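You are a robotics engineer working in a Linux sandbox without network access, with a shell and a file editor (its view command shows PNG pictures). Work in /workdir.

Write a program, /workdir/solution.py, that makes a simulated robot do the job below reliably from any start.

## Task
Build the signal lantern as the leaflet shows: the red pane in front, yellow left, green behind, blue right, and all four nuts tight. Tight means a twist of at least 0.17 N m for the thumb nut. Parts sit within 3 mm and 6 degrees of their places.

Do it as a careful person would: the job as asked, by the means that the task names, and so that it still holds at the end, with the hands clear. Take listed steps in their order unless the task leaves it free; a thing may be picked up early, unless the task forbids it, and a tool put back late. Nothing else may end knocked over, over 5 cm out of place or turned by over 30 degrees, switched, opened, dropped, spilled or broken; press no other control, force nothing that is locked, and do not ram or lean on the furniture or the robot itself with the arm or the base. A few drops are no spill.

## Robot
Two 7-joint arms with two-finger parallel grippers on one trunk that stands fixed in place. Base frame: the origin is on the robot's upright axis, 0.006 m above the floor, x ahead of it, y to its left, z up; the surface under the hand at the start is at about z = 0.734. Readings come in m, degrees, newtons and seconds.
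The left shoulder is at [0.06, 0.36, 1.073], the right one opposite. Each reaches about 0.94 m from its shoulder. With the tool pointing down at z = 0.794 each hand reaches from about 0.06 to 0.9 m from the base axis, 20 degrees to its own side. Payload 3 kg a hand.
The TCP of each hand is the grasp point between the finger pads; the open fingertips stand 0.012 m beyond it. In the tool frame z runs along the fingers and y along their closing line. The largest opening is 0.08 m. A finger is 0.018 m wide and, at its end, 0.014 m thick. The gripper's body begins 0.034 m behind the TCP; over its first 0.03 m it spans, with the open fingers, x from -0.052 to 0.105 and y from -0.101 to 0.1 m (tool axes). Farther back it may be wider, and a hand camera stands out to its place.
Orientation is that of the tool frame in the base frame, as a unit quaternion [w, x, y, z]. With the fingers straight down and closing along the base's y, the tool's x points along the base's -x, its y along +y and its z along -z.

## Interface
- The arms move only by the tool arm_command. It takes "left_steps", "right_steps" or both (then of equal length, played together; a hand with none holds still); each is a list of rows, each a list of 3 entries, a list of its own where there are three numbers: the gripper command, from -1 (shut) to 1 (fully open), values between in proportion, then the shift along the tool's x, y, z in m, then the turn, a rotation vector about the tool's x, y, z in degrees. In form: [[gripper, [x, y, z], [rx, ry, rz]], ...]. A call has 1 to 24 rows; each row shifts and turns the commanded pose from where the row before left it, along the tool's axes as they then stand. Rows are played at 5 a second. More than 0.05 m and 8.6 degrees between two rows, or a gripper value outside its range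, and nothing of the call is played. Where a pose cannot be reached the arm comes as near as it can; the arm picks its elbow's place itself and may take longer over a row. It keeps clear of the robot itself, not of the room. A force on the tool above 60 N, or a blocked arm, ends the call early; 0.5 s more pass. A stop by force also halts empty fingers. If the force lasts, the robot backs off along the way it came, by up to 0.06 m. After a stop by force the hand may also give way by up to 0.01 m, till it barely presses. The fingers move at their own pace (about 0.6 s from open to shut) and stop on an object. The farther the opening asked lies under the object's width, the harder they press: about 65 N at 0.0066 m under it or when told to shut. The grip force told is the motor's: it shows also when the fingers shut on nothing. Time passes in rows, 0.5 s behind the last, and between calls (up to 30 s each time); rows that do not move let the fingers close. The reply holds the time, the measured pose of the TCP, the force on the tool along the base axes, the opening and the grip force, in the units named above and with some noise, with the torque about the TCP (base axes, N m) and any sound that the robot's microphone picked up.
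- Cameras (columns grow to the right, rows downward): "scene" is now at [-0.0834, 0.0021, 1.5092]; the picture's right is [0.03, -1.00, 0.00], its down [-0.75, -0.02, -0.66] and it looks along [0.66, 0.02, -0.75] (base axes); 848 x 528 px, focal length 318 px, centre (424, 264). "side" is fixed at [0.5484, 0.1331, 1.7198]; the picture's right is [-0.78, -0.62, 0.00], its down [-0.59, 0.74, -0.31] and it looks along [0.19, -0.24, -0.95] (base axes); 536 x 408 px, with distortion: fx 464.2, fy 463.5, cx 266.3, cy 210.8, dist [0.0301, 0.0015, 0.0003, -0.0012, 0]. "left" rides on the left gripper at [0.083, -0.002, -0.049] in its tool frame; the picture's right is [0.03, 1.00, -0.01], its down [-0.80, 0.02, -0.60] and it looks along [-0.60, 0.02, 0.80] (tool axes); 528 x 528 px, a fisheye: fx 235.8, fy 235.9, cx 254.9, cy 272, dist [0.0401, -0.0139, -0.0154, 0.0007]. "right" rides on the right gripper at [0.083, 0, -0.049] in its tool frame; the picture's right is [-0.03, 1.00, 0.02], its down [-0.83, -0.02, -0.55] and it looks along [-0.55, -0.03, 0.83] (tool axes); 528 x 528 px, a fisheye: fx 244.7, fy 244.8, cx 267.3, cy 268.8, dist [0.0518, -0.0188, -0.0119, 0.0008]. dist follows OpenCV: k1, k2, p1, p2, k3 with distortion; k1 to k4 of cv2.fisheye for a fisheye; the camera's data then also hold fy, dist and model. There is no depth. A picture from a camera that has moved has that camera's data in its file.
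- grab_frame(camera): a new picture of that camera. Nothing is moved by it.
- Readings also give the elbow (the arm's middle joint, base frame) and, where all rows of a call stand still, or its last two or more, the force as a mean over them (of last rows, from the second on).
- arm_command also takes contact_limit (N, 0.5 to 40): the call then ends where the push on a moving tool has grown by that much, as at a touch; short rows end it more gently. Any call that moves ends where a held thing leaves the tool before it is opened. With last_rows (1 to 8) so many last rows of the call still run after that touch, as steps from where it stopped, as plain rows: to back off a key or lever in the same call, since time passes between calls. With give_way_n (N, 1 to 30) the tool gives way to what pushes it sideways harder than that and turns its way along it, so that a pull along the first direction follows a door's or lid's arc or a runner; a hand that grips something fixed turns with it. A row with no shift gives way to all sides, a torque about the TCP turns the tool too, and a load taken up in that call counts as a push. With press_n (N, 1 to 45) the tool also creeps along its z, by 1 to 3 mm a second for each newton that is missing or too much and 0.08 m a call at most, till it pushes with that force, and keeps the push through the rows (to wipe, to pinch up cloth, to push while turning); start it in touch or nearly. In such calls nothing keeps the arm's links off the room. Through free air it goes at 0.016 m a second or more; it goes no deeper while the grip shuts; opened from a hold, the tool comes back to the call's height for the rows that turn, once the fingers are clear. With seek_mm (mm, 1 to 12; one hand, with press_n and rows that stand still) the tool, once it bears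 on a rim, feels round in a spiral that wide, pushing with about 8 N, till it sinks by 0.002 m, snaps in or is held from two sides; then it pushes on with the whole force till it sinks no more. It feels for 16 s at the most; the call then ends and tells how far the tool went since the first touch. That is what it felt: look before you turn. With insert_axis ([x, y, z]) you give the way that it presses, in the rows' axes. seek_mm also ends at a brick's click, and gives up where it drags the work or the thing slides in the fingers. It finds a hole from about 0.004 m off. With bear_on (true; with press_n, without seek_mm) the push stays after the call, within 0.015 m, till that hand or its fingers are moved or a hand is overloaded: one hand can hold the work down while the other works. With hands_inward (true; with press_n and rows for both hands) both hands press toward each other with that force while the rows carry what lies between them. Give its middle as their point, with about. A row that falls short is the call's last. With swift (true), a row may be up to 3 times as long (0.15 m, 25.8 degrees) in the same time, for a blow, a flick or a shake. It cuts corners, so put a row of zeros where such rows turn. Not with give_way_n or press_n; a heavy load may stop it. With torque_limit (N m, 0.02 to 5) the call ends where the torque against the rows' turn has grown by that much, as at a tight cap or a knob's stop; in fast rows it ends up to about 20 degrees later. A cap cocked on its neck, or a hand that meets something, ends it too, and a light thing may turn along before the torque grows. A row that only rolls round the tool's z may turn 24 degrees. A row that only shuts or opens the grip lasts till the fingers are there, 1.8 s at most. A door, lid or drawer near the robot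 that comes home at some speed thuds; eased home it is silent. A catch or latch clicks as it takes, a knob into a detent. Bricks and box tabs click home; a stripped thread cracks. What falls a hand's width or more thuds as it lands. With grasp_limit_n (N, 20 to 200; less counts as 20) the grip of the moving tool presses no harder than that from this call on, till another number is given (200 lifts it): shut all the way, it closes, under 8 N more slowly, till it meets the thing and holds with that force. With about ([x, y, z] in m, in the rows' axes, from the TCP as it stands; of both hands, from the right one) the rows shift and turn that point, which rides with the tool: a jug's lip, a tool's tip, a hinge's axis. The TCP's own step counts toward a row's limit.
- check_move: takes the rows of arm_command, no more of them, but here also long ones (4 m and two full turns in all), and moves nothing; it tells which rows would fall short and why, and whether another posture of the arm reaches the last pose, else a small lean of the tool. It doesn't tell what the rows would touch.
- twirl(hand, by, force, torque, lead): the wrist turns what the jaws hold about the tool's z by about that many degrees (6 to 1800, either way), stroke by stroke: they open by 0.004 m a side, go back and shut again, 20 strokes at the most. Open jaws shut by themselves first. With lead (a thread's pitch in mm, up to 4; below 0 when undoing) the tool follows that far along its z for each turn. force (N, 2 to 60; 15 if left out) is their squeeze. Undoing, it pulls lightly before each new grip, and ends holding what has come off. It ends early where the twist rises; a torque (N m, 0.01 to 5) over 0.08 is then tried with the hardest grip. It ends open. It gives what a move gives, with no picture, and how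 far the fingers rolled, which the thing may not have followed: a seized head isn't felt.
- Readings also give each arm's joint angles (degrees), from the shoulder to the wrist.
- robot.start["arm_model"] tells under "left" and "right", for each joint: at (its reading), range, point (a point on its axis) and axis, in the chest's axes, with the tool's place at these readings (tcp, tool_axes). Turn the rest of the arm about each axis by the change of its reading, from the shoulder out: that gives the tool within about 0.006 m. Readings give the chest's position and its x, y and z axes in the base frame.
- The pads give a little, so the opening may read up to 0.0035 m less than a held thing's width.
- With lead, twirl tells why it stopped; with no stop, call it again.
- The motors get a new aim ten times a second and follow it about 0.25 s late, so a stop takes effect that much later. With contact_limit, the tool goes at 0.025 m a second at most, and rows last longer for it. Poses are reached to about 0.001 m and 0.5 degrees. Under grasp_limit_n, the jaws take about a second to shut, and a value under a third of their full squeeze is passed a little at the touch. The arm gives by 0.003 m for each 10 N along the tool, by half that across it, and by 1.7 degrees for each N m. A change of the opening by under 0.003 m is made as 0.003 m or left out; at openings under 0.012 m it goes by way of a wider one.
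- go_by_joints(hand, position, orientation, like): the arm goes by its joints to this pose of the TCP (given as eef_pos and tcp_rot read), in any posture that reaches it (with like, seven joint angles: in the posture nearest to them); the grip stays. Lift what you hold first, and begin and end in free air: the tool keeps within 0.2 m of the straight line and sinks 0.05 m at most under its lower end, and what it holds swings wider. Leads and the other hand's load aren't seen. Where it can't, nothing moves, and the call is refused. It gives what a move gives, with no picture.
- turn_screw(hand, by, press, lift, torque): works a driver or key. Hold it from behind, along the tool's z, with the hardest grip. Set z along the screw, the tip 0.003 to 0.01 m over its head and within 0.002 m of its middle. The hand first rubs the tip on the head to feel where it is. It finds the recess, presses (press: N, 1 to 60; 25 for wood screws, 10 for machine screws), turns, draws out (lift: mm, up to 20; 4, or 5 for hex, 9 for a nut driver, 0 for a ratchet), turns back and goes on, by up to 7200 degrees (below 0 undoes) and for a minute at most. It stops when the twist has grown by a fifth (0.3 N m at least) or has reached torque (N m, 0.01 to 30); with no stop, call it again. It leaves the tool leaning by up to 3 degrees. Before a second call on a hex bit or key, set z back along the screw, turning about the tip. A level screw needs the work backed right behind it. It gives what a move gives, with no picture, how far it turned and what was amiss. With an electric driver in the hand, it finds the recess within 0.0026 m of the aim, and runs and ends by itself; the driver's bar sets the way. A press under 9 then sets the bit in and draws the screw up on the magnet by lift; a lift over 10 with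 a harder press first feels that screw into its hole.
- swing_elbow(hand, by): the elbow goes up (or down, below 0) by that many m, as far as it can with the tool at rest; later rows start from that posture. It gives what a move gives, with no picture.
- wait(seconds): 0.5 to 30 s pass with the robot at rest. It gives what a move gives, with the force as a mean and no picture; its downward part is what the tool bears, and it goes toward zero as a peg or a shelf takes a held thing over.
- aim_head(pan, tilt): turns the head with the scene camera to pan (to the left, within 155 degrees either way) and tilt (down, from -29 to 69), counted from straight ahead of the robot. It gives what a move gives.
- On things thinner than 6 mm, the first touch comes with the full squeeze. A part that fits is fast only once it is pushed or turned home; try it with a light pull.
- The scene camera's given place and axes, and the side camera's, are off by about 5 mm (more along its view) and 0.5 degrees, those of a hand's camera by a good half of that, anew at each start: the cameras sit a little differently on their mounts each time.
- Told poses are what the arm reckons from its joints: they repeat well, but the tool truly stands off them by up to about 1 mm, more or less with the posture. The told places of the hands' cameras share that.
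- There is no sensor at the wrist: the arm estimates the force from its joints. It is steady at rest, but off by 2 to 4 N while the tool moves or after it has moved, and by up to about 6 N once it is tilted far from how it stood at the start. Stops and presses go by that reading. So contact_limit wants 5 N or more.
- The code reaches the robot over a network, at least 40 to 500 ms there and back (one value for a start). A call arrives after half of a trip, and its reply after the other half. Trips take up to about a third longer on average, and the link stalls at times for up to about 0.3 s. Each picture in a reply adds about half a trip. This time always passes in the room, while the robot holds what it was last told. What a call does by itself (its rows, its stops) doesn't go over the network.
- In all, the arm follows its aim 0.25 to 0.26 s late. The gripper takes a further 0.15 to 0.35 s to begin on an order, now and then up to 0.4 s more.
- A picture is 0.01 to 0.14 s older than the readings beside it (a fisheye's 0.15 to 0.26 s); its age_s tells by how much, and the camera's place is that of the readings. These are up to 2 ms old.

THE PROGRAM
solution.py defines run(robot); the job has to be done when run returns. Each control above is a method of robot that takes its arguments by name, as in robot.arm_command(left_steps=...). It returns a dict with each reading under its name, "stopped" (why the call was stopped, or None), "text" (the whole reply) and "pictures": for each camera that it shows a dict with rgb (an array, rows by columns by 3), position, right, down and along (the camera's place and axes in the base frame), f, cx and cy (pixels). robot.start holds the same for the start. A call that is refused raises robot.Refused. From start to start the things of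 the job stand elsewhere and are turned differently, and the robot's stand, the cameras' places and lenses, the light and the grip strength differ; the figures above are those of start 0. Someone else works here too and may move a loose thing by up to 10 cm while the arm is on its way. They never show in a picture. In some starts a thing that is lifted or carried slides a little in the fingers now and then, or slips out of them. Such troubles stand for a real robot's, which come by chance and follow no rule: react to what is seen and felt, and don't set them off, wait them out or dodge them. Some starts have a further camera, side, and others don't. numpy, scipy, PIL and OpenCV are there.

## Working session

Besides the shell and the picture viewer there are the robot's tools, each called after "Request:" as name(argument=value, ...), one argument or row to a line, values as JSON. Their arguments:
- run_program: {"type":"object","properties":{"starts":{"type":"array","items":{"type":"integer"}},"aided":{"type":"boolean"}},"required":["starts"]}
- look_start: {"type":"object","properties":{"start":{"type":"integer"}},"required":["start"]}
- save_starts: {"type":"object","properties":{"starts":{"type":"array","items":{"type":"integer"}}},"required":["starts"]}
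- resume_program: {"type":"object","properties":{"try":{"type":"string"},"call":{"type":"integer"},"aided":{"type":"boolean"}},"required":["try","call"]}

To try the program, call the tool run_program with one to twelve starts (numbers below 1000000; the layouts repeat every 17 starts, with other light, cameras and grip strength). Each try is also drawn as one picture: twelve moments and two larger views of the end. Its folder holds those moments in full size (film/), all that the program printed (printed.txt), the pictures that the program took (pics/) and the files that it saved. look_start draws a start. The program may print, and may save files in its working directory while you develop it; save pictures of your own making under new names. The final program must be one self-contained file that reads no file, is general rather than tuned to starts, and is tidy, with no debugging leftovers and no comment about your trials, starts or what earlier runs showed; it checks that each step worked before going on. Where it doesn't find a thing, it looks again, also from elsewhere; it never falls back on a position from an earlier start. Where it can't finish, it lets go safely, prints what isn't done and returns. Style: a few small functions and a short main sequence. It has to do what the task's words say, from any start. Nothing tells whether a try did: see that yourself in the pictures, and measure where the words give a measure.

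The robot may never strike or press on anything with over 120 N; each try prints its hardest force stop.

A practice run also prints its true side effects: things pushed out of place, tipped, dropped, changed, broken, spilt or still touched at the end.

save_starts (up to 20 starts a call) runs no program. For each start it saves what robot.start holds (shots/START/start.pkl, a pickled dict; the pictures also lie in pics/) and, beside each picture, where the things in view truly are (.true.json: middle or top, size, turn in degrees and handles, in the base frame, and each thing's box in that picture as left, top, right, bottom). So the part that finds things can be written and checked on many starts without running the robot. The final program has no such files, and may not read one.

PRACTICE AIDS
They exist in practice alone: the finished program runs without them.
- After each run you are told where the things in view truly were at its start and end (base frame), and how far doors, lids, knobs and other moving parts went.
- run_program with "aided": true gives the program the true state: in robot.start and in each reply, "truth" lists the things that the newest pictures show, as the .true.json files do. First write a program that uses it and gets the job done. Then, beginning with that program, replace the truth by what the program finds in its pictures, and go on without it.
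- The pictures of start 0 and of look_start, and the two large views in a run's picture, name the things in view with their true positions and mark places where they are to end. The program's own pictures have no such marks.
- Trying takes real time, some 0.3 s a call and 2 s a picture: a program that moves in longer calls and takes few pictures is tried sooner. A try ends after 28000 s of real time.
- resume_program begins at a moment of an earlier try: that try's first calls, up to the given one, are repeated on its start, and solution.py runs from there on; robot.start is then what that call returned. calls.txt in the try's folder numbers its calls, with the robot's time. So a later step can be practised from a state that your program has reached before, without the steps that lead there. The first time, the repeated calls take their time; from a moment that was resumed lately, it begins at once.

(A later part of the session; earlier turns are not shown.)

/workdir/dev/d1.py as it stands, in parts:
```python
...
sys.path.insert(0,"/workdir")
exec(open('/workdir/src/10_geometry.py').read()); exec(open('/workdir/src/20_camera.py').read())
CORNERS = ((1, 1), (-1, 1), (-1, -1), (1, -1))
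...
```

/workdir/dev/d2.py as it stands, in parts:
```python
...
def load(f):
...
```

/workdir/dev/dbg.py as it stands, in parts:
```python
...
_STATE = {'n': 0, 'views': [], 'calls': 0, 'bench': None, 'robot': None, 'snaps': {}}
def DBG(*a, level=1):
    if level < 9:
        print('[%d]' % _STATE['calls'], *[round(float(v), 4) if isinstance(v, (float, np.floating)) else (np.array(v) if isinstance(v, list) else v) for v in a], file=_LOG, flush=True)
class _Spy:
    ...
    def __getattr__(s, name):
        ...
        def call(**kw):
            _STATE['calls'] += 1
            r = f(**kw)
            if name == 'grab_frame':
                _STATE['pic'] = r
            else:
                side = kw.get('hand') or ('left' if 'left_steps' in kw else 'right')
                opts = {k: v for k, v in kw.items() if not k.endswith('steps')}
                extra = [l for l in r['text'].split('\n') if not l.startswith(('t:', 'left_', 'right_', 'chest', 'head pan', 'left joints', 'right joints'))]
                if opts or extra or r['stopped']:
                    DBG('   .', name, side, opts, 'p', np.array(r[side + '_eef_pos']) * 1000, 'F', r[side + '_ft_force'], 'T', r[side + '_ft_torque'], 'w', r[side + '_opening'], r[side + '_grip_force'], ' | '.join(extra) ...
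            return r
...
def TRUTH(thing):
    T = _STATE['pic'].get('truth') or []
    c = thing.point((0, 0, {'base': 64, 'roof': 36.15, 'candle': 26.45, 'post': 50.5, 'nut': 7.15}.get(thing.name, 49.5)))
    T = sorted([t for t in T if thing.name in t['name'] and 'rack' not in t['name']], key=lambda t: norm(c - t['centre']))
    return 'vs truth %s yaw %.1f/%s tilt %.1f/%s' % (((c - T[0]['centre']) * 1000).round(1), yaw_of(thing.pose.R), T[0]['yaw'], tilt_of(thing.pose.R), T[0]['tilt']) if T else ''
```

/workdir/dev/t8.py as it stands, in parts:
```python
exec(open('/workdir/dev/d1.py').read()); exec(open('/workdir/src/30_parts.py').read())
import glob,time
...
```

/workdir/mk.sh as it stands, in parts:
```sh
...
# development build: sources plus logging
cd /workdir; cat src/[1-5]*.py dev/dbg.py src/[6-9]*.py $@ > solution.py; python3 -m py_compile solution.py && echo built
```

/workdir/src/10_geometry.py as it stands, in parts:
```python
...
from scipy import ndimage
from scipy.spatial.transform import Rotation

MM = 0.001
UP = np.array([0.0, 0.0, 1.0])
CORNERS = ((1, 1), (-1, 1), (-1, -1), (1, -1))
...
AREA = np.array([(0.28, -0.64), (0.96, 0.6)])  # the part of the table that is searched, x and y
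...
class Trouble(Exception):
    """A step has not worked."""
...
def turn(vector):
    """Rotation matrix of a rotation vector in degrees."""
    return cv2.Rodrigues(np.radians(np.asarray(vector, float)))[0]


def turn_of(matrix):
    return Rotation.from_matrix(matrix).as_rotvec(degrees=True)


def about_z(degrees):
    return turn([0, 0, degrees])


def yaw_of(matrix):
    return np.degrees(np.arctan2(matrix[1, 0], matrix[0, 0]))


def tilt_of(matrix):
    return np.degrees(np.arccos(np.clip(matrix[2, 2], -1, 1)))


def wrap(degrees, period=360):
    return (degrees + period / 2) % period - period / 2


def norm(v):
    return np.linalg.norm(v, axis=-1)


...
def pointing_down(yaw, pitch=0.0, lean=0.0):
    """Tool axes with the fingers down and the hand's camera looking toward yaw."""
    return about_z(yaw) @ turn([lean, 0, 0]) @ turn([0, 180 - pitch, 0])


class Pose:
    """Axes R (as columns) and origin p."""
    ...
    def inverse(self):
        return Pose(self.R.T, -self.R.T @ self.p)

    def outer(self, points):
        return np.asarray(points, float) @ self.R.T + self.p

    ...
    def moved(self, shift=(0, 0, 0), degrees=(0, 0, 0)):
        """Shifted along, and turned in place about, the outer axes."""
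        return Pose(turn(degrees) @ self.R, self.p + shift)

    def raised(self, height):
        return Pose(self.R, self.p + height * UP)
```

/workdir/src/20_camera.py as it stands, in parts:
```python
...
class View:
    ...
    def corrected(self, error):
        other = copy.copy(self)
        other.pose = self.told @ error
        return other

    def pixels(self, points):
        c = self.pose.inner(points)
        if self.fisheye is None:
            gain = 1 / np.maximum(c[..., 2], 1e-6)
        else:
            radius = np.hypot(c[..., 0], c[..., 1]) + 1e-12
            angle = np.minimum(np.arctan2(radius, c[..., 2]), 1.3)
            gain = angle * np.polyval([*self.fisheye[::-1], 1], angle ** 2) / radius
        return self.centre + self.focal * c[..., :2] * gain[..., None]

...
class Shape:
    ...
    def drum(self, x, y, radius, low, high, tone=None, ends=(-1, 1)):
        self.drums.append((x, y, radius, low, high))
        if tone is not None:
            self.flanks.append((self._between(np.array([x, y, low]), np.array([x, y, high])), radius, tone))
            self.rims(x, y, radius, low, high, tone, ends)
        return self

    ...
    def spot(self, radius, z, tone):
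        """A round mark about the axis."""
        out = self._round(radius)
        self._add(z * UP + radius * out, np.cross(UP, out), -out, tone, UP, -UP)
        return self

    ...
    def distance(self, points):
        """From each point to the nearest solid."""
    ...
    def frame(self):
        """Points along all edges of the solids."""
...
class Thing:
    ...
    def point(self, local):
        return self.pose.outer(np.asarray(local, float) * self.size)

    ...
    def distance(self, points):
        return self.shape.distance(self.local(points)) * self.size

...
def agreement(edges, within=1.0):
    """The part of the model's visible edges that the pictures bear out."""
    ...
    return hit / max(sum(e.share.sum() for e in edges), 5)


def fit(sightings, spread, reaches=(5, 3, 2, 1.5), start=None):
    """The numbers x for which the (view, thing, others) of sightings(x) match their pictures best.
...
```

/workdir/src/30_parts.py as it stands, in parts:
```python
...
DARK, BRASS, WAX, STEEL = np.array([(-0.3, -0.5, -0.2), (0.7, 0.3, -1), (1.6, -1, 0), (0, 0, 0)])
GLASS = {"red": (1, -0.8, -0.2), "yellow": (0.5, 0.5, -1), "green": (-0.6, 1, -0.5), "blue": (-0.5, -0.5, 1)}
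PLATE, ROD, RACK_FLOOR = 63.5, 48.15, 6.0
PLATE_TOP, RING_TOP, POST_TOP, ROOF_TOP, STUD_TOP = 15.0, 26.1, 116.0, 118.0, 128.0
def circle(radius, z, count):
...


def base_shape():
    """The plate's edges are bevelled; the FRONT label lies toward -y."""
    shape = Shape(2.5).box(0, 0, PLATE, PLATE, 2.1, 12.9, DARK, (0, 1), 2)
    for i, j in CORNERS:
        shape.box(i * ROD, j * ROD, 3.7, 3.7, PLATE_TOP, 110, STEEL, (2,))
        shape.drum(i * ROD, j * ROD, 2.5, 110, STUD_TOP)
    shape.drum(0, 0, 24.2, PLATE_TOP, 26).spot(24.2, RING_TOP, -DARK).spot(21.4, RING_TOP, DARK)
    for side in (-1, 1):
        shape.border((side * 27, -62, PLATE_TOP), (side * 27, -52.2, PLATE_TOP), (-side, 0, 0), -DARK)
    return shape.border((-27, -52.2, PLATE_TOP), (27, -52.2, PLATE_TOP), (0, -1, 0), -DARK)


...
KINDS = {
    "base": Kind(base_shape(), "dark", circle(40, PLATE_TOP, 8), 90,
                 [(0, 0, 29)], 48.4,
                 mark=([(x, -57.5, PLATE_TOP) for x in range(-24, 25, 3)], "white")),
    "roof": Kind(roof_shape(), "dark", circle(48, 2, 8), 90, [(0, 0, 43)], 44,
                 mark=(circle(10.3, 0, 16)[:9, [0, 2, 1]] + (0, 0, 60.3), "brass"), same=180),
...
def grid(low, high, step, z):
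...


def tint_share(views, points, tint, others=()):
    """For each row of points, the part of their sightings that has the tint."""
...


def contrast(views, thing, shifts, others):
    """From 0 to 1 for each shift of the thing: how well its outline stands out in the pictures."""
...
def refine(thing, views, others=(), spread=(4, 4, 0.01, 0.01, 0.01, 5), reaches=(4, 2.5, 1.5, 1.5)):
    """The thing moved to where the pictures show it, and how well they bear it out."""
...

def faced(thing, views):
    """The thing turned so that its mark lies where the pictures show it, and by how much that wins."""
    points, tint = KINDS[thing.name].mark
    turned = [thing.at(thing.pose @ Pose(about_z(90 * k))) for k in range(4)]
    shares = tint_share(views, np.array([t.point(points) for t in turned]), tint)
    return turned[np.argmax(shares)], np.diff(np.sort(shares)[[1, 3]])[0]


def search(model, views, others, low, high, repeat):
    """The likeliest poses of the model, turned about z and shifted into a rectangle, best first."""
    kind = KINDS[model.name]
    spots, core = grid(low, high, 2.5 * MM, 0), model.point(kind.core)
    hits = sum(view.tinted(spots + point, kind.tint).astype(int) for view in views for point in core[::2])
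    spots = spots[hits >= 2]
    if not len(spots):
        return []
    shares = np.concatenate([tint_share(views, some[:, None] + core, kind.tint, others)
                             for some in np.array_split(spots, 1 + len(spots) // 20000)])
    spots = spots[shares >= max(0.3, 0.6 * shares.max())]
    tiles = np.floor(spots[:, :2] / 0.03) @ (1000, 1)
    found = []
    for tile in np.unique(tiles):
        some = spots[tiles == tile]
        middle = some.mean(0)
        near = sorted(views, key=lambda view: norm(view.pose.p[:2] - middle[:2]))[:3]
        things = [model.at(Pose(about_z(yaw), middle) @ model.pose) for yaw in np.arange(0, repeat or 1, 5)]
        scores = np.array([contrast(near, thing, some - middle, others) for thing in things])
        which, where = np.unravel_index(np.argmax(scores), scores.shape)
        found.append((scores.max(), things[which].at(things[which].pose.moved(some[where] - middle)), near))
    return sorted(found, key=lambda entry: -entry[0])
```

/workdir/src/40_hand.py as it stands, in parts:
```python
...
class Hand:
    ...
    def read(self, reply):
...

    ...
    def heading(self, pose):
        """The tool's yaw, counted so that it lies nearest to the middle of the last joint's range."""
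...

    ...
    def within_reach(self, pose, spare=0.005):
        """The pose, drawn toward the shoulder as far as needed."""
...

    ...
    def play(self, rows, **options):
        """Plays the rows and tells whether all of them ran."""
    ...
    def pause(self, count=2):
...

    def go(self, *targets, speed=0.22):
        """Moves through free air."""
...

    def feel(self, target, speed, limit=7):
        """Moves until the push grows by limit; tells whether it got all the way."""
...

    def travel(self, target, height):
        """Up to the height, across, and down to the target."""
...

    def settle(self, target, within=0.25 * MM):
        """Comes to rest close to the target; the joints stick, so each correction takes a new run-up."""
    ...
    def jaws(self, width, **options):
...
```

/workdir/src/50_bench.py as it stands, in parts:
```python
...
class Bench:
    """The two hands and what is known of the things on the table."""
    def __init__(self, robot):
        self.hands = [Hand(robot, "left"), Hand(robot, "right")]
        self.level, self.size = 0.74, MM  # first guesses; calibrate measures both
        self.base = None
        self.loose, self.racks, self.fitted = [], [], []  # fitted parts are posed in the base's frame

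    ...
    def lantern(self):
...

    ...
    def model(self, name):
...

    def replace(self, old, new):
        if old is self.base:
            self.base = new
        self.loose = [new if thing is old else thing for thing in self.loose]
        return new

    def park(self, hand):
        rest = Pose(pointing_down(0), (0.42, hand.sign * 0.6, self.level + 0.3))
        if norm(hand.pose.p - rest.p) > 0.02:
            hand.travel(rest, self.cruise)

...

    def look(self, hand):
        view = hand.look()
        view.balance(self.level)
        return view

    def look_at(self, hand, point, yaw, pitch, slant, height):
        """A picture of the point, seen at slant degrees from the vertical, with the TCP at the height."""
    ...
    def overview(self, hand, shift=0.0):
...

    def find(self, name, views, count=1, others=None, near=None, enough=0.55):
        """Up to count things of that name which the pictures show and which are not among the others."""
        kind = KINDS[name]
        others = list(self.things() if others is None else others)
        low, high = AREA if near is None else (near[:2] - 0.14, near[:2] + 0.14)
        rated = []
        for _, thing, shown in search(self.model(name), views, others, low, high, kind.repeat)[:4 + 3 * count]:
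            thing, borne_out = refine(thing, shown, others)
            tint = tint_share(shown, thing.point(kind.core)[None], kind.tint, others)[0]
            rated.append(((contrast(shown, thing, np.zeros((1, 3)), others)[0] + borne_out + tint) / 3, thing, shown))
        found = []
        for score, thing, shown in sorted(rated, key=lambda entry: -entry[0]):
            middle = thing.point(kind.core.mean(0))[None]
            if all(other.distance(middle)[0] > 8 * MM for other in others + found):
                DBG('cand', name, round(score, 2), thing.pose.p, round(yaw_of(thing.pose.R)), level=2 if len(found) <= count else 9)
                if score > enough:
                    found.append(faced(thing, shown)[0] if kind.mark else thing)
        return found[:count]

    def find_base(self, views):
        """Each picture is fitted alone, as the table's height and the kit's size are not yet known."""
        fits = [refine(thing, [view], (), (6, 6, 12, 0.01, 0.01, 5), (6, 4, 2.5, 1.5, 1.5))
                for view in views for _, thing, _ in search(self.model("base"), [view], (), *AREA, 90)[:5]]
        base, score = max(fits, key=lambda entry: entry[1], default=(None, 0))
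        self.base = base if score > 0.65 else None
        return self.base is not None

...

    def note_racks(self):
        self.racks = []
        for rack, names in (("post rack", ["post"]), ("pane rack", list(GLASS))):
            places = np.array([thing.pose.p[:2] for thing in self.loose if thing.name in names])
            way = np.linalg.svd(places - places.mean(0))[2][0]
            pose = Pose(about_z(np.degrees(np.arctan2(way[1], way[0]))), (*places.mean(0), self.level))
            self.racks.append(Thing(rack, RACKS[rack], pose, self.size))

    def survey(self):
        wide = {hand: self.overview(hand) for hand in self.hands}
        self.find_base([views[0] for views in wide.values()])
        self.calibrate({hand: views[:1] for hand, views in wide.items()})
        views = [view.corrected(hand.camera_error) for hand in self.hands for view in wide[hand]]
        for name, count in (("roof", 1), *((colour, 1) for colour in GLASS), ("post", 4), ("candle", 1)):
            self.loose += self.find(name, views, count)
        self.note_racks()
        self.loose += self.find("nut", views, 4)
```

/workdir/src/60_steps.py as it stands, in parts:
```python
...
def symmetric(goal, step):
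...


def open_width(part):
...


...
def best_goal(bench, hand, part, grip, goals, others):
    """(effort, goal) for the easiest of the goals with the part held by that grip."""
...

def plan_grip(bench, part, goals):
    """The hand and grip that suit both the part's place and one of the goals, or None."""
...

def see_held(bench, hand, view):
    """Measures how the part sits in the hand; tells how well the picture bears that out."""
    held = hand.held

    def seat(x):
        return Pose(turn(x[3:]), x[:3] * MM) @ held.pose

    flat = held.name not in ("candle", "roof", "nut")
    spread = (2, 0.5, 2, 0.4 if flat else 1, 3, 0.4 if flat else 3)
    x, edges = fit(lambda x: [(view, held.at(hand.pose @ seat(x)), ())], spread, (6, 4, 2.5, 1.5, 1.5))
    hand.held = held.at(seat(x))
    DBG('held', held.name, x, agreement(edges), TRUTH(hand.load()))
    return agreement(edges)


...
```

View /workdir/pics/a.png

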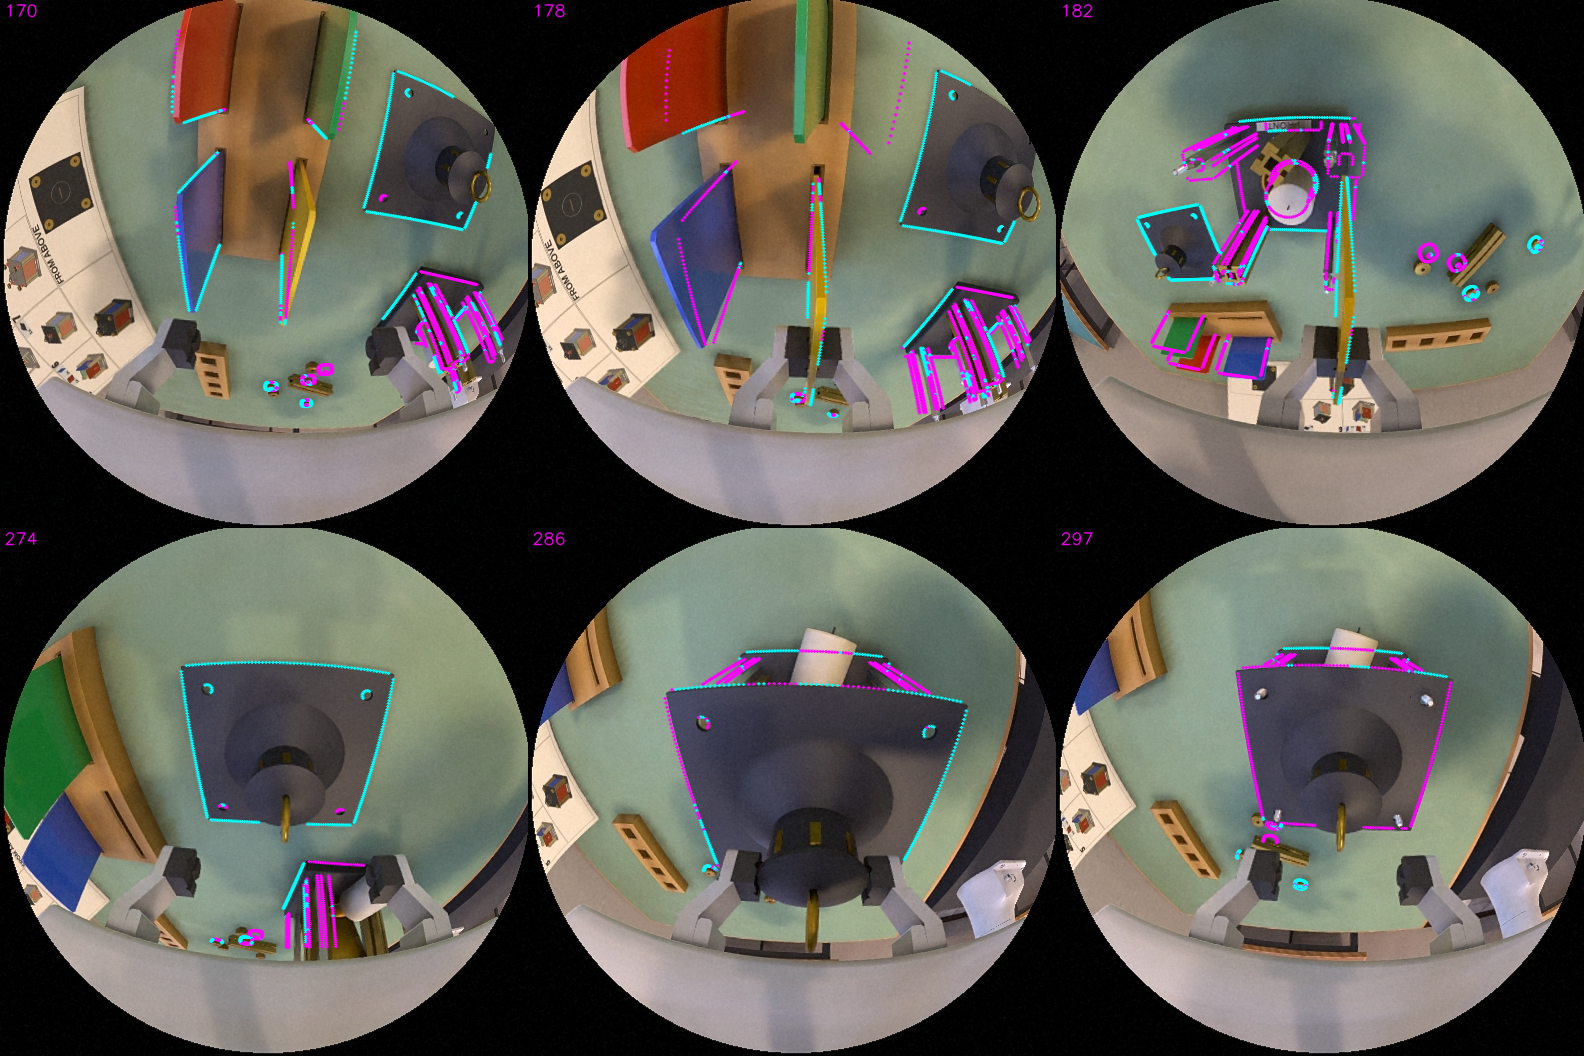

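```bash
cd /workdir && python3 - <<'EOF'
s=open('src/20_camera.py').read()
s=s.replace('''    def pixels(self, points):''','''    def shifted(self, shift):
        return self.corrected(self.told.inverse() @ self.pose.moved(shift))

    def pixels(self, points):''')
open('src/20_camera.py','w').write(s)
s=open('src/30_parts.py').read()
s=s.replace("shape.drum(i * ROD, j * ROD, 2.5, 110, STUD_TOP)","shape.drum(i * ROD, j * ROD, 3.5, 110, 116).drum(i * ROD, j * ROD, 2.5, 116, STUD_TOP, STEEL, ())")
s=s.replace('''def faced(thing, views):''','''def rated(thing, views, others):
    """A score from 0 to 1 for how much the pictures look like the thing, and the thing refined."""
    kind = KINDS[thing.name]
    thing, borne_out = refine(thing, views, others, reaches=(6, 4, 2.5, 1.5, 1.5))
    tint = tint_share(views, thing.point(kind.core)[None], kind.tint, others)[0]
    return (contrast(views, thing, np.zeros((1, 3)), others)[0] + 2 * borne_out + tint) / 4, thing


def faced(thing, views):''')
s=s.replace('''def search(model, views, others, low, high, repeat):''','''def search(model, views, others, low, high, repeat, tile=0.03):''')
s=s.replace("np.floor(spots[:, :2] / 0.03)","np.floor(spots[:, :2] / tile)").replace("for tile in np.unique(tiles):\n        some = spots[tiles == tile]","for number in np.unique(tiles):\n        some = spots[tiles == number]")
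open('src/30_parts.py','w').write(s)

s=open('src/50_bench.py').read()
a=s.index('    def park(self'); b=s.index('    def look(self')
s=s[:a]+'''    def other(self, hand):
        return self.hands[hand is self.hands[0]]

    def stand_by(self, hand, busy=()):
        """Takes an idle hand to where it watches the lantern, or farther off if a busy place is near."""
        pose = Pose(pointing_down(0), (0.42, hand.sign * 0.6, self.level + 0.3))
        if self.base is not None and all(hand.sign * (p[1] - self.base.pose.p[1]) < 0.085 for p in busy):
            place = self.base.pose.p + (-0.05, hand.sign * 0.28, 0.25)
            pose = Pose(pointing_down(-hand.sign * 80, 30), place)
        if norm(hand.pose.p - pose.p) > 0.02 or norm(turn_of(hand.pose.R.T @ pose.R)) > 5:
            hand.travel(pose, self.cruise)

    def bring(self, hand, pose):
        """Takes one hand to the pose, with the other out of the way."""
        self.stand_by(self.other(hand), (hand.pose.p, pose.p))
        hand.travel(hand.within_reach(pose), self.cruise)

'''+s[b:]
a=s.index('    def find(self'); b=s.index('    def find_base')
s=s[:a]+'''    def find(self, name, views, count=1, others=None, area=AREA, tile=0.03):
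        """Up to count things of that name which the pictures show and which are not among the others."""
        kind = KINDS[name]
        others = self.things() if others is None else others
        likely = search(self.model(name), views, others, *area, kind.repeat, tile)[:4 + 3 * count]
        found = []
        for score, thing in sorted((rated(thing, shown, others) for _, thing, shown in likely), key=lambda r: -r[0]):
            middle = thing.point(kind.core.mean(0))[None]
            if all(other.distance(middle)[0] > 8 * MM for other in others + found):
                DBG('cand', name, round(score, 2), thing.pose.p, round(yaw_of(thing.pose.R)), TRUTH(thing), level=2 if len(found) <= count and score > .45 else 9)
                if score > 0.6:
                    found.append(faced(thing, views)[0] if kind.mark else thing)
        return found[:count]

'''+s[b:]
a=s.index('    def note_racks')
s=s[:a]+'''    def note_table(self, views):
        points = grid((0.1, -0.8), (1.1, 0.8), 0.005, self.level)
        bare = tint_share(views, points.reshape(-1, 1, 3)[::2], "table").reshape(len(points), -1) > 0.6
        patches = ndimage.label(ndimage.binary_opening(bare))[0]
        top = points[:, ::2][patches == 1 + np.argmax(np.bincount(patches.ravel())[1:])]
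        self.rim = ConvexHull(top[:, :2]).equations
        DBG('table', top[ConvexHull(top[:, :2]).vertices, :2].round(2).tolist().__repr__())

    def room(self, points, others):
        """How far each point on the table is from its rim and from the other things."""
        inside = -(points[:, :2] @ self.rim[:, :2].T + self.rim[:, 2]).max(1)
        return np.min([inside, *(thing.distance(points + 5 * MM * UP) for thing in others)], axis=0)

'''+s[a:]
s=s.replace('''        for name, count in (("roof", 1),''','''        self.note_table(views)
        for name, count in (("roof", 1),''')
s=s.replace("        self.base = None\n        self.loose,","        self.base = self.rim = None\n        self.loose,")
open('src/50_bench.py','w').write(s)
s=open('src/10_geometry.py').read()
s=s.replace("from scipy.spatial.transform","from scipy.spatial import ConvexHull\nfrom scipy.spatial.transform")
open('src/10_geometry.py','w').write(s)

s=open('src/60_steps.py').read()
s=s[:s.index('def see_held(')]+'''def spot(bench, part, views):
    """The part where the pictures show it now, close to where it was last seen; else None."""
    others = bench.things(but=part)
    score, seen = rated(part, views, others)
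    DBG('spot', part.name, score, (seen.pose.p - part.pose.p) * 1000, TRUTH(seen))
    if score > 0.8:
        return seen
    near = bench.find(part.name, views, 1, others, part.pose.p[:2] + [[-0.02], [0.02]], 0.01)
    if not near:
        return None
    twins = symmetric(near[0].pose, KINDS[part.name].same)
    return part.at(min(twins, key=lambda pose: norm(turn_of(pose.R.T @ part.pose.R))))


def seat(held, x):
    """The held part shifted and turned in the tool's frame."""
    return held.at(Pose(turn(x[3:6]), x[:3] * MM) @ held.pose)


def seat_spread(held):
    return (3, 0.5, 3, 0.4, 4, 0.4) if held.name in ("post", *GLASS) else (3, 0.5, 3, 1, 4, 3)


def see_held(bench, hand):
    """Measures how the part sits in the hand; tells how well the picture bears that out."""
    view, held, others = bench.look(hand), hand.held, bench.things()
    x, edges = fit(lambda x: [(view, held.at(hand.pose @ seat(held, x).pose), others)], seat_spread(held), (6, 4, 2.5, 1.5, 1.5))
    hand.held = seat(held, x)
    DBG('held', held.name, x, agreement(edges), TRUTH(hand.load()))
    return agreement(edges)


def check_hold(hand):
    name, width = hand.held.name, KINDS[hand.held.name].width * hand.held.size
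    if not 0.8 * width - MM < hand.opening < width + 4 * MM:
        hand.held = None
        raise Trouble(f"the {name} is not in the {hand.side} hand")


def take(bench, part, hand, grip):
    """Grips the part and lifts it a little. If it has been moved, notes that and takes nothing."""
    DBG('take', part.name, hand.side, round(hand.heading(part.pose @ grip)[1]), 180 - tilt_of(grip.R), hand.spare(part.pose @ grip))
    hand.width = 0.08
    bench.bring(hand, (part.pose @ grip).raised(0.055))
    seen = spot(bench, part, [bench.look(hand)])
    bench.replace(part, seen)
    if seen is None or norm(seen.pose.p - part.pose.p) > 6 * MM:
        return False
    tool = seen.pose @ grip
    hand.jaws(open_width(part))
    hand.settle(tool.raised(0.027), 0.5 * MM)
    if not hand.feel(hand.aim.raised(-0.027), 0.025):
        raise Trouble(f"the fingers met something beside the {part.name}")
    hand.jaws(0, grasp_limit_n=200 if part.name == "base" else 40)
    hand.play(hand.pause(3))
    hand.held = part.at(hand.pose.inverse() @ seen.pose)
    bench.replace(seen, None)
    check_hold(hand)
    hand.feel(hand.aim.raised(0.028), 0.025, 35)
    check_hold(hand)
    see_held(bench, hand)
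    return True


def release(hand):
    hand.jaws(open_width(hand.held) - 8 * MM)
    hand.held = None
    hand.feel(hand.aim.raised(0.025), 0.025, 10)
    hand.go(hand.within_reach(hand.aim.raised(0.03)), speed=0.1)


def set_down(bench, hand, goals):
    """Stands the held part on the table at the easiest of the goals."""
    part = hand.held
    goal = best_goal(bench, hand, part, part.pose.inverse(), goals, bench.things())[1]
    tool = goal @ part.pose.inverse()
    bench.bring(hand, tool.raised(0.03))
    check_hold(hand)
    see_held(bench, hand)
    tool = goal @ hand.held.pose.inverse()
    hand.go(tool.raised(0.015), speed=0.05)
    hand.feel(tool.raised(-6 * MM), 0.008, 17 if part.name == "base" else 6)
    release(hand)
    bench.add(part.at(goal))
    return bench.things()[0]


def make_room(bench):
    """Moves the base to where both hands can work on it, unless it stands there already."""
    base = bench.base
    spots = np.concatenate([[base.pose.p], grid((0.44, -0.2), (0.72, 0.21), 0.01, bench.level).reshape(-1, 3)])
    rim = base.point([(i * PLATE, j * PLATE, 0) for i in (-1, -0.5, 0, 0.5, 1) for j in (-1, -0.5, 0, 0.5, 1)]) - base.pose.p
    room = bench.room((spots[:, None] + rim).reshape(-1, 3), bench.things(but=base)).reshape(len(spots), -1).min(1)
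    spare = np.array([min(hand.spare(Pose(pointing_down(0), p + 0.24 * UP)) for hand in bench.hands) for p in spots]) - 0.07
    way = norm(spots - base.pose.p)
    cost = (np.maximum(0.07 - room, 0) / 0.03) ** 2 + (np.maximum(0.04 - spare, 0) / 0.015) ** 2 + way / 0.2 + (way > 0) + 100 * (room < 0.012)
    best = np.argmin(cost)
    DBG('room', spots[best], room[[0, best]], spare[[0, best]], cost[[0, best]])
    if best:
        goals = [Pose(base.pose.R, spots[best])]
        hand, grip = plan_grip(bench, base, goals)
        take(bench, base, hand, grip)
        set_down(bench, hand, goals)
        bench.base = spot(bench, bench.base, [bench.look_at(hand, bench.base.point((0, 0, 50)), 0, 0, 30, 0.2)])


# ---------------------------------------------------------------- fitting a part

def sight(bench, hand):
    """Measures the held part against the lantern with the cameras of both hands."""
    own, second = bench.look(hand), bench.look(bench.other(hand))
    held, base = hand.held, bench.base

    def sightings(x):
        bench.base = base.at(base.pose.moved(x[6:9] * MM, x[9] * UP))
        if held:
            hand.held = seat(held, x)
        things = [*([hand.load()] if held else []), *bench.lantern()]
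        return [(view, thing, [other for other in things + bench.loose if other is not thing])
                for thing in things for view in (own, second.shifted(x[10:] * MM))
                if thing is things[0] or thing.name in ("base", "post", "roof")]

    x, edges = fit(sightings, [*seat_spread(held or base), 2, 2, 0.5, 1.5, 1, 1, 1], (6, 4, 2.5, 1.5, 1.5))
    DBG('sight', x.round(2), [round(agreement([e]), 2) for e in edges])
    DBG('     base', TRUTH(bench.base), '| held', held and TRUTH(hand.load()))
    return [own, second.shifted(x[10:] * MM)]


def see_play(bench, views):
    """Measures how the posts and the roof sit within their play."""
    things = bench.things() + [hand.load() for hand in bench.hands if hand.held]
    for index, part in enumerate(things[1:1 + len(bench.fitted)]):
        if part.name in ("post", "roof"):
            seen, score = refine(part, views, [thing for thing in things if thing is not part], (0.15, 0.15, 0.1, 0.01, 0.01, 1.5))
            bench.fitted[index] = part.at(bench.base.pose.inverse() @ seen.pose)
            DBG('     play', part.name, round(score, 2), bench.fitted[index].pose.p / bench.size, wrap(yaw_of(bench.fitted[index].pose.R), 90))


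def between_posts(bench, place):
    """A pane's place, lined up with the grooves of its two posts."""
    ends = []
    for end in place.outer(np.array([(-40, 0, 100), (40, 0, 100)]) * bench.size):
        post = min((part for part in bench.fitted if part.name == "post"), key=lambda part: norm(part.pose.p - end))
        ends.append(min(post.point(circle(9, 101, 4)), key=lambda groove: norm(groove - end)))
    way, middle = ends[1] - ends[0], (ends[0] + ends[1]) / 2
    return Pose(about_z(np.degrees(np.arctan2(way[1], way[0]))), (*middle[:2], place.p[2]))


def lower(hand, home, entry):
    """Lowers the hand by touch toward the height home; tells how much is missing."""
    for height, speed, limit in ((entry - 5 * MM, 0.005, 7), (3 * MM, 0.02, 10), (-3 * MM, 0.005, 7)):
        drop = hand.aim.p[2] - home - height
        if drop > 0 and not hand.feel(hand.aim.raised(-drop), speed, limit):
            break
    return hand.pose.p[2] - home


def insert(bench, hand, places, entry):
    part = hand.held
    goal = best_goal(bench, hand, part, part.pose.inverse(), [bench.base.pose @ p for p in places], bench.things())[1]
    place = bench.base.pose.inverse() @ goal

    def tool(height):
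        exact = between_posts(bench, place) if part.name in GLASS else place
        return (bench.base.pose @ exact @ hand.held.pose.inverse()).raised(height * bench.size)

    bench.bring(hand, tool(entry + 25))
    bench.stand_by(bench.other(hand))
    for height in (entry + 25, entry + 6):
        hand.go(tool(height), speed=0.05)
        check_hold(hand)
        views = sight(bench, hand)
        if part.name in GLASS:
            see_play(bench, views)
    hand.settle(tool(entry + 2))
    DBG('settled', (hand.pose.p - tool(entry + 2).p) * 1000, hand.force)
    left = lower(hand, tool(0).p[2], entry * bench.size)
    DBG('lowered', part.name, (hand.pose.p - tool(0).p) * 1000)
    if left > 1.5 * MM and part.name != "nut":
        sight(bench, hand)
        hand.play(hand.pause(3), press_n=8, seek_mm=2)
        hand.aim = hand.pose
        left = lower(hand, tool(0).p[2], entry * bench.size)
        DBG('lowered again', part.name, (hand.pose.p - tool(0).p) * 1000)
        if left > 1.5 * MM:
            raise Trouble("stuck")
    return place


def run(robot):
    bench = Bench(robot)
    bench.survey()
    make_room(bench)

    def at(x, y, z, yaw=0):
        return Pose(about_z(yaw), np.array([x, y, z]) * bench.size)

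    def step(name, places, entry):
        for _ in range(4):
            parts = [t for t in bench.loose if t.name == name]
            if not parts:
                bench.loose += bench.find(name, [view for hand in bench.hands for view in bench.overview(hand)])
                continue
            hand, grip = plan_grip(bench, parts[0], [bench.base.pose @ p for p in places])
            if take(bench, parts[0], hand, grip):
                break
        part = hand.held
        place = insert(bench, hand, places, entry)
        if name == "nut":
            sight(bench, hand)
            return place
        release(hand)
        bench.fitted.append(part.at(place))
        see_play(bench, sight(bench, hand))
        DBG('fitted', TRUTH(bench.lantern()[-1]))
        return place

    step("candle", [at(0, 0, PLATE_TOP)], RING_TOP - PLATE_TOP)
    places = [at(i * ROD, j * ROD, PLATE_TOP) for i, j in CORNERS]
    while places:
        done = step("post", places, STUD_TOP - PLATE_TOP)
        places = [p for p in places if norm(p.p - done.p) > 0.01]
    for name, x, y, yaw in (("yellow", -1, 0, 90), ("green", 0, 1, 0), ("red", 0, -1, 0), ("blue", 1, 0, 90)):
        step(name, [at(x * ROD, y * ROD, PLATE_TOP, yaw)], 101)
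    step("roof", [at(0, 0, POST_TOP)], STUD_TOP - POST_TOP)
    step("nut", [at(i * ROD, j * ROD, ROOF_TOP) for i, j in CORNERS], STUD_TOP - ROOF_TOP)
'''
open('src/60_steps.py','w').write(s)
s=open('src/50_bench.py').read()
a=s.index('    def replace('); b=s.index('    def other(')
s=s[:a]+'''    def add(self, thing):
        if thing.name == "base":
            self.base = thing
        else:
            self.loose.insert(0, thing)

    def replace(self, old, new):
        if old is self.base:
            self.base = None
        self.loose = [thing for thing in self.loose if thing is not old]
        if new is not None:
            self.add(new)

'''+s[b:]
open('src/50_bench.py','w').write(s)
s=open('src/30_parts.py').read()
s=s.replace('''for x in range(-24, 25, 3)], "white")),''','''for x in range(-24, 25, 3)], "white"), same=360),''')
open('src/30_parts.py','w').write(s)
s=open('dev/dbg.py').read()
s=s.replace("""                _STATE['pic'] = r
""","""                _STATE['pic'] = r
                _STATE['truth'] = (r.get('truth') or []) + (_STATE.get('truth', []) if _STATE.get('last') == _STATE['calls'] - 1 else []); _STATE['last'] = _STATE['calls']
""").replace("T = _STATE['pic'].get('truth') or []","T = _STATE.get('truth') or []")
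open('dev/dbg.py','w').write(s)
EOF
./mk.sh
```

```text
built
```

Request:
run_program(
  starts=[9,13],
  aided=true,
)

```text
start 9: the program ran to its end; ended at 688 s after 409 calls; force stops 0; side effects: lantern nut3 is still touched; picture: runs/010_start9/film.png
truly, at the start (base frame, m): lantern base middle [0.541, 0.04, 0.81], turned -112.0 degrees; lantern candle middle [0.732, 0.075, 0.77], turned -8.0 degrees; corner post middle [0.794, 0.342, 0.802], turned -78.0 degrees; corner post middle [0.8, 0.286, 0.802], turned -172.0 degrees; corner post middle [0.805, 0.23, 0.802], turned 96.0 degrees; corner post middle [0.81, 0.174, 0.802], turned -78.0 degrees; blue pane middle [0.803, -0.12, 0.801], turned 93.0 degrees; red pane middle [0.81, -0.238, 0.801], turned 93.0 degrees; green pane middle [0.749, -0.242, 0.801], turned 93.0 degrees; yellow pane middle [0.742, -0.124, 0.801], turned 93.0 degrees; lantern roof middle [0.611, -0.204, 0.78], turned 96.0 degrees; thumb nut middle [0.618, 0.224, 0.75], turned 40.0 degrees; thumb nut middle [0.602, 0.172, 0.75], turned -87.0 degrees; thumb nut middle [0.682, 0.279, 0.75], turned -2.0 degrees; thumb nut middle [0.573, 0.371, 0.75], turned -60.0 degrees; pane rack middle [0.776, -0.181, 0.755], turned -87.0 degrees
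truly, at the end (base frame, m): lantern base middle [0.541, 0.041, 0.81], turned -112.0 degrees; lantern candle middle [0.541, 0.041, 0.786], turned -31.0 degrees; corner post middle [0.57, -0.026, 0.812], turned -112.0 degrees; corner post middle [0.608, 0.069, 0.812], turned 158.0 degrees; corner post middle [0.513, 0.107, 0.812], turned 68.0 degrees; corner post middle [0.475, 0.013, 0.812], turned -112.0 degrees; blue pane middle [0.523, -0.006, 0.811], turned 158.0 degrees; red pane middle [0.495, 0.06, 0.811], turned 68.0 degrees; green pane middle [0.589, 0.021, 0.811], turned 68.0 degrees; yellow pane middle [0.562, 0.088, 0.811], turned 158.0 degrees; lantern roof middle [0.542, 0.042, 0.904], turned 68.0 degrees; thumb nut middle [0.618, 0.224, 0.75], turned 40.0 degrees; thumb nut middle [0.602, 0.172, 0.75], turned -87.0 degrees; thumb nut middle [0.682, 0.279, 0.75], turned -2.0 degrees; thumb nut middle [0.569, -0.026, 0.881], turned -113.0 degrees; pane rack middle [0.776, -0.181, 0.755], turned -87.0 degrees

start 13: the program crashed; ended at 130 s after 52 calls; force stops 0; side effects: none; picture: runs/010_start13/film.png
truly, at the start (base frame, m): lantern base middle [0.773, -0.118, 0.806], turned -86.0 degrees; lantern candle middle [0.848, 0.082, 0.766], turned -170.0 degrees; corner post middle [0.732, 0.213, 0.798], turned -179.0 degrees; corner post middle [0.731, 0.157, 0.798], turned 89.0 degrees; corner post middle [0.73, 0.1, 0.798], turned 89.0 degrees; corner post middle [0.729, 0.044, 0.798], turned -85.0 degrees; blue pane middle [0.738, -0.441, 0.797], turned 80.0 degrees; red pane middle [0.697, -0.313, 0.797], turned 80.0 degrees; green pane middle [0.758, -0.324, 0.797], turned 80.0 degrees; yellow pane middle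 [0.677, -0.431, 0.797], turned 80.0 degrees; lantern roof middle [0.467, -0.167, 0.776], turned -165.0 degrees; thumb nut middle [0.582, 0.05, 0.745], turned -89.0 degrees; thumb nut middle [0.488, 0.017, 0.745], turned -113.0 degrees; thumb nut middle [0.483, 0.109, 0.745], turned -75.0 degrees; thumb nut middle [0.58, 0.199, 0.745], turned -130.0 degrees; post rack middle [0.73, 0.128, 0.75], turned -91.0 degrees
truly, at the end (base frame, m): lantern base middle [0.611, -0.05, 0.806], turned -86.0 degrees; lantern candle middle [0.848, 0.082, 0.766], turned -170.0 degrees; corner post middle [0.732, 0.213, 0.798], turned -179.0 degrees; corner post middle [0.731, 0.157, 0.798], turned 89.0 degrees; corner post middle [0.73, 0.1, 0.798], turned 89.0 degrees; corner post middle [0.729, 0.044, 0.798], turned -85.0 degrees; blue pane middle [0.738, -0.441, 0.797], turned 80.0 degrees; red pane middle [0.697, -0.313, 0.797], turned 80.0 degrees; green pane middle [0.758, -0.324, 0.797], turned 80.0 degrees; yellow pane middle [0.677, -0.431, 0.797], turned 80.0 degrees; lantern roof middle [0.467, -0.167, 0.776], turned -165.0 degrees; thumb nut middle [0.582, 0.05, 0.745], turned -89.0 degrees; thumb nut middle [0.488, 0.017, 0.745], turned -113.0 degrees; thumb nut middle [0.483, 0.109, 0.745], turned -75.0 degrees; thumb nut middle [0.58, 0.199, 0.745], turned -130.0 degrees; post rack middle [0.73, 0.128, 0.75], turned -91.0 degrees
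Traceback (most recent call last):
  File "solution.py", line 1156, in run
    step("candle", [at(0, 0, PLATE_TOP)], RING_TOP - PLATE_TOP)
    ~~~~^^^^^^^^^^^^^^^^^^^^^^^^^^^^^^^^^^^^^^^^^^^^^^^^^^^^^^^
  File "solution.py", line 1142, in step
    hand, grip = plan_grip(bench, parts[0], [bench.base.pose @ p for p in places])
    ^^^^^^^^^^
TypeError: cannot unpack non-iterable NoneType object
```

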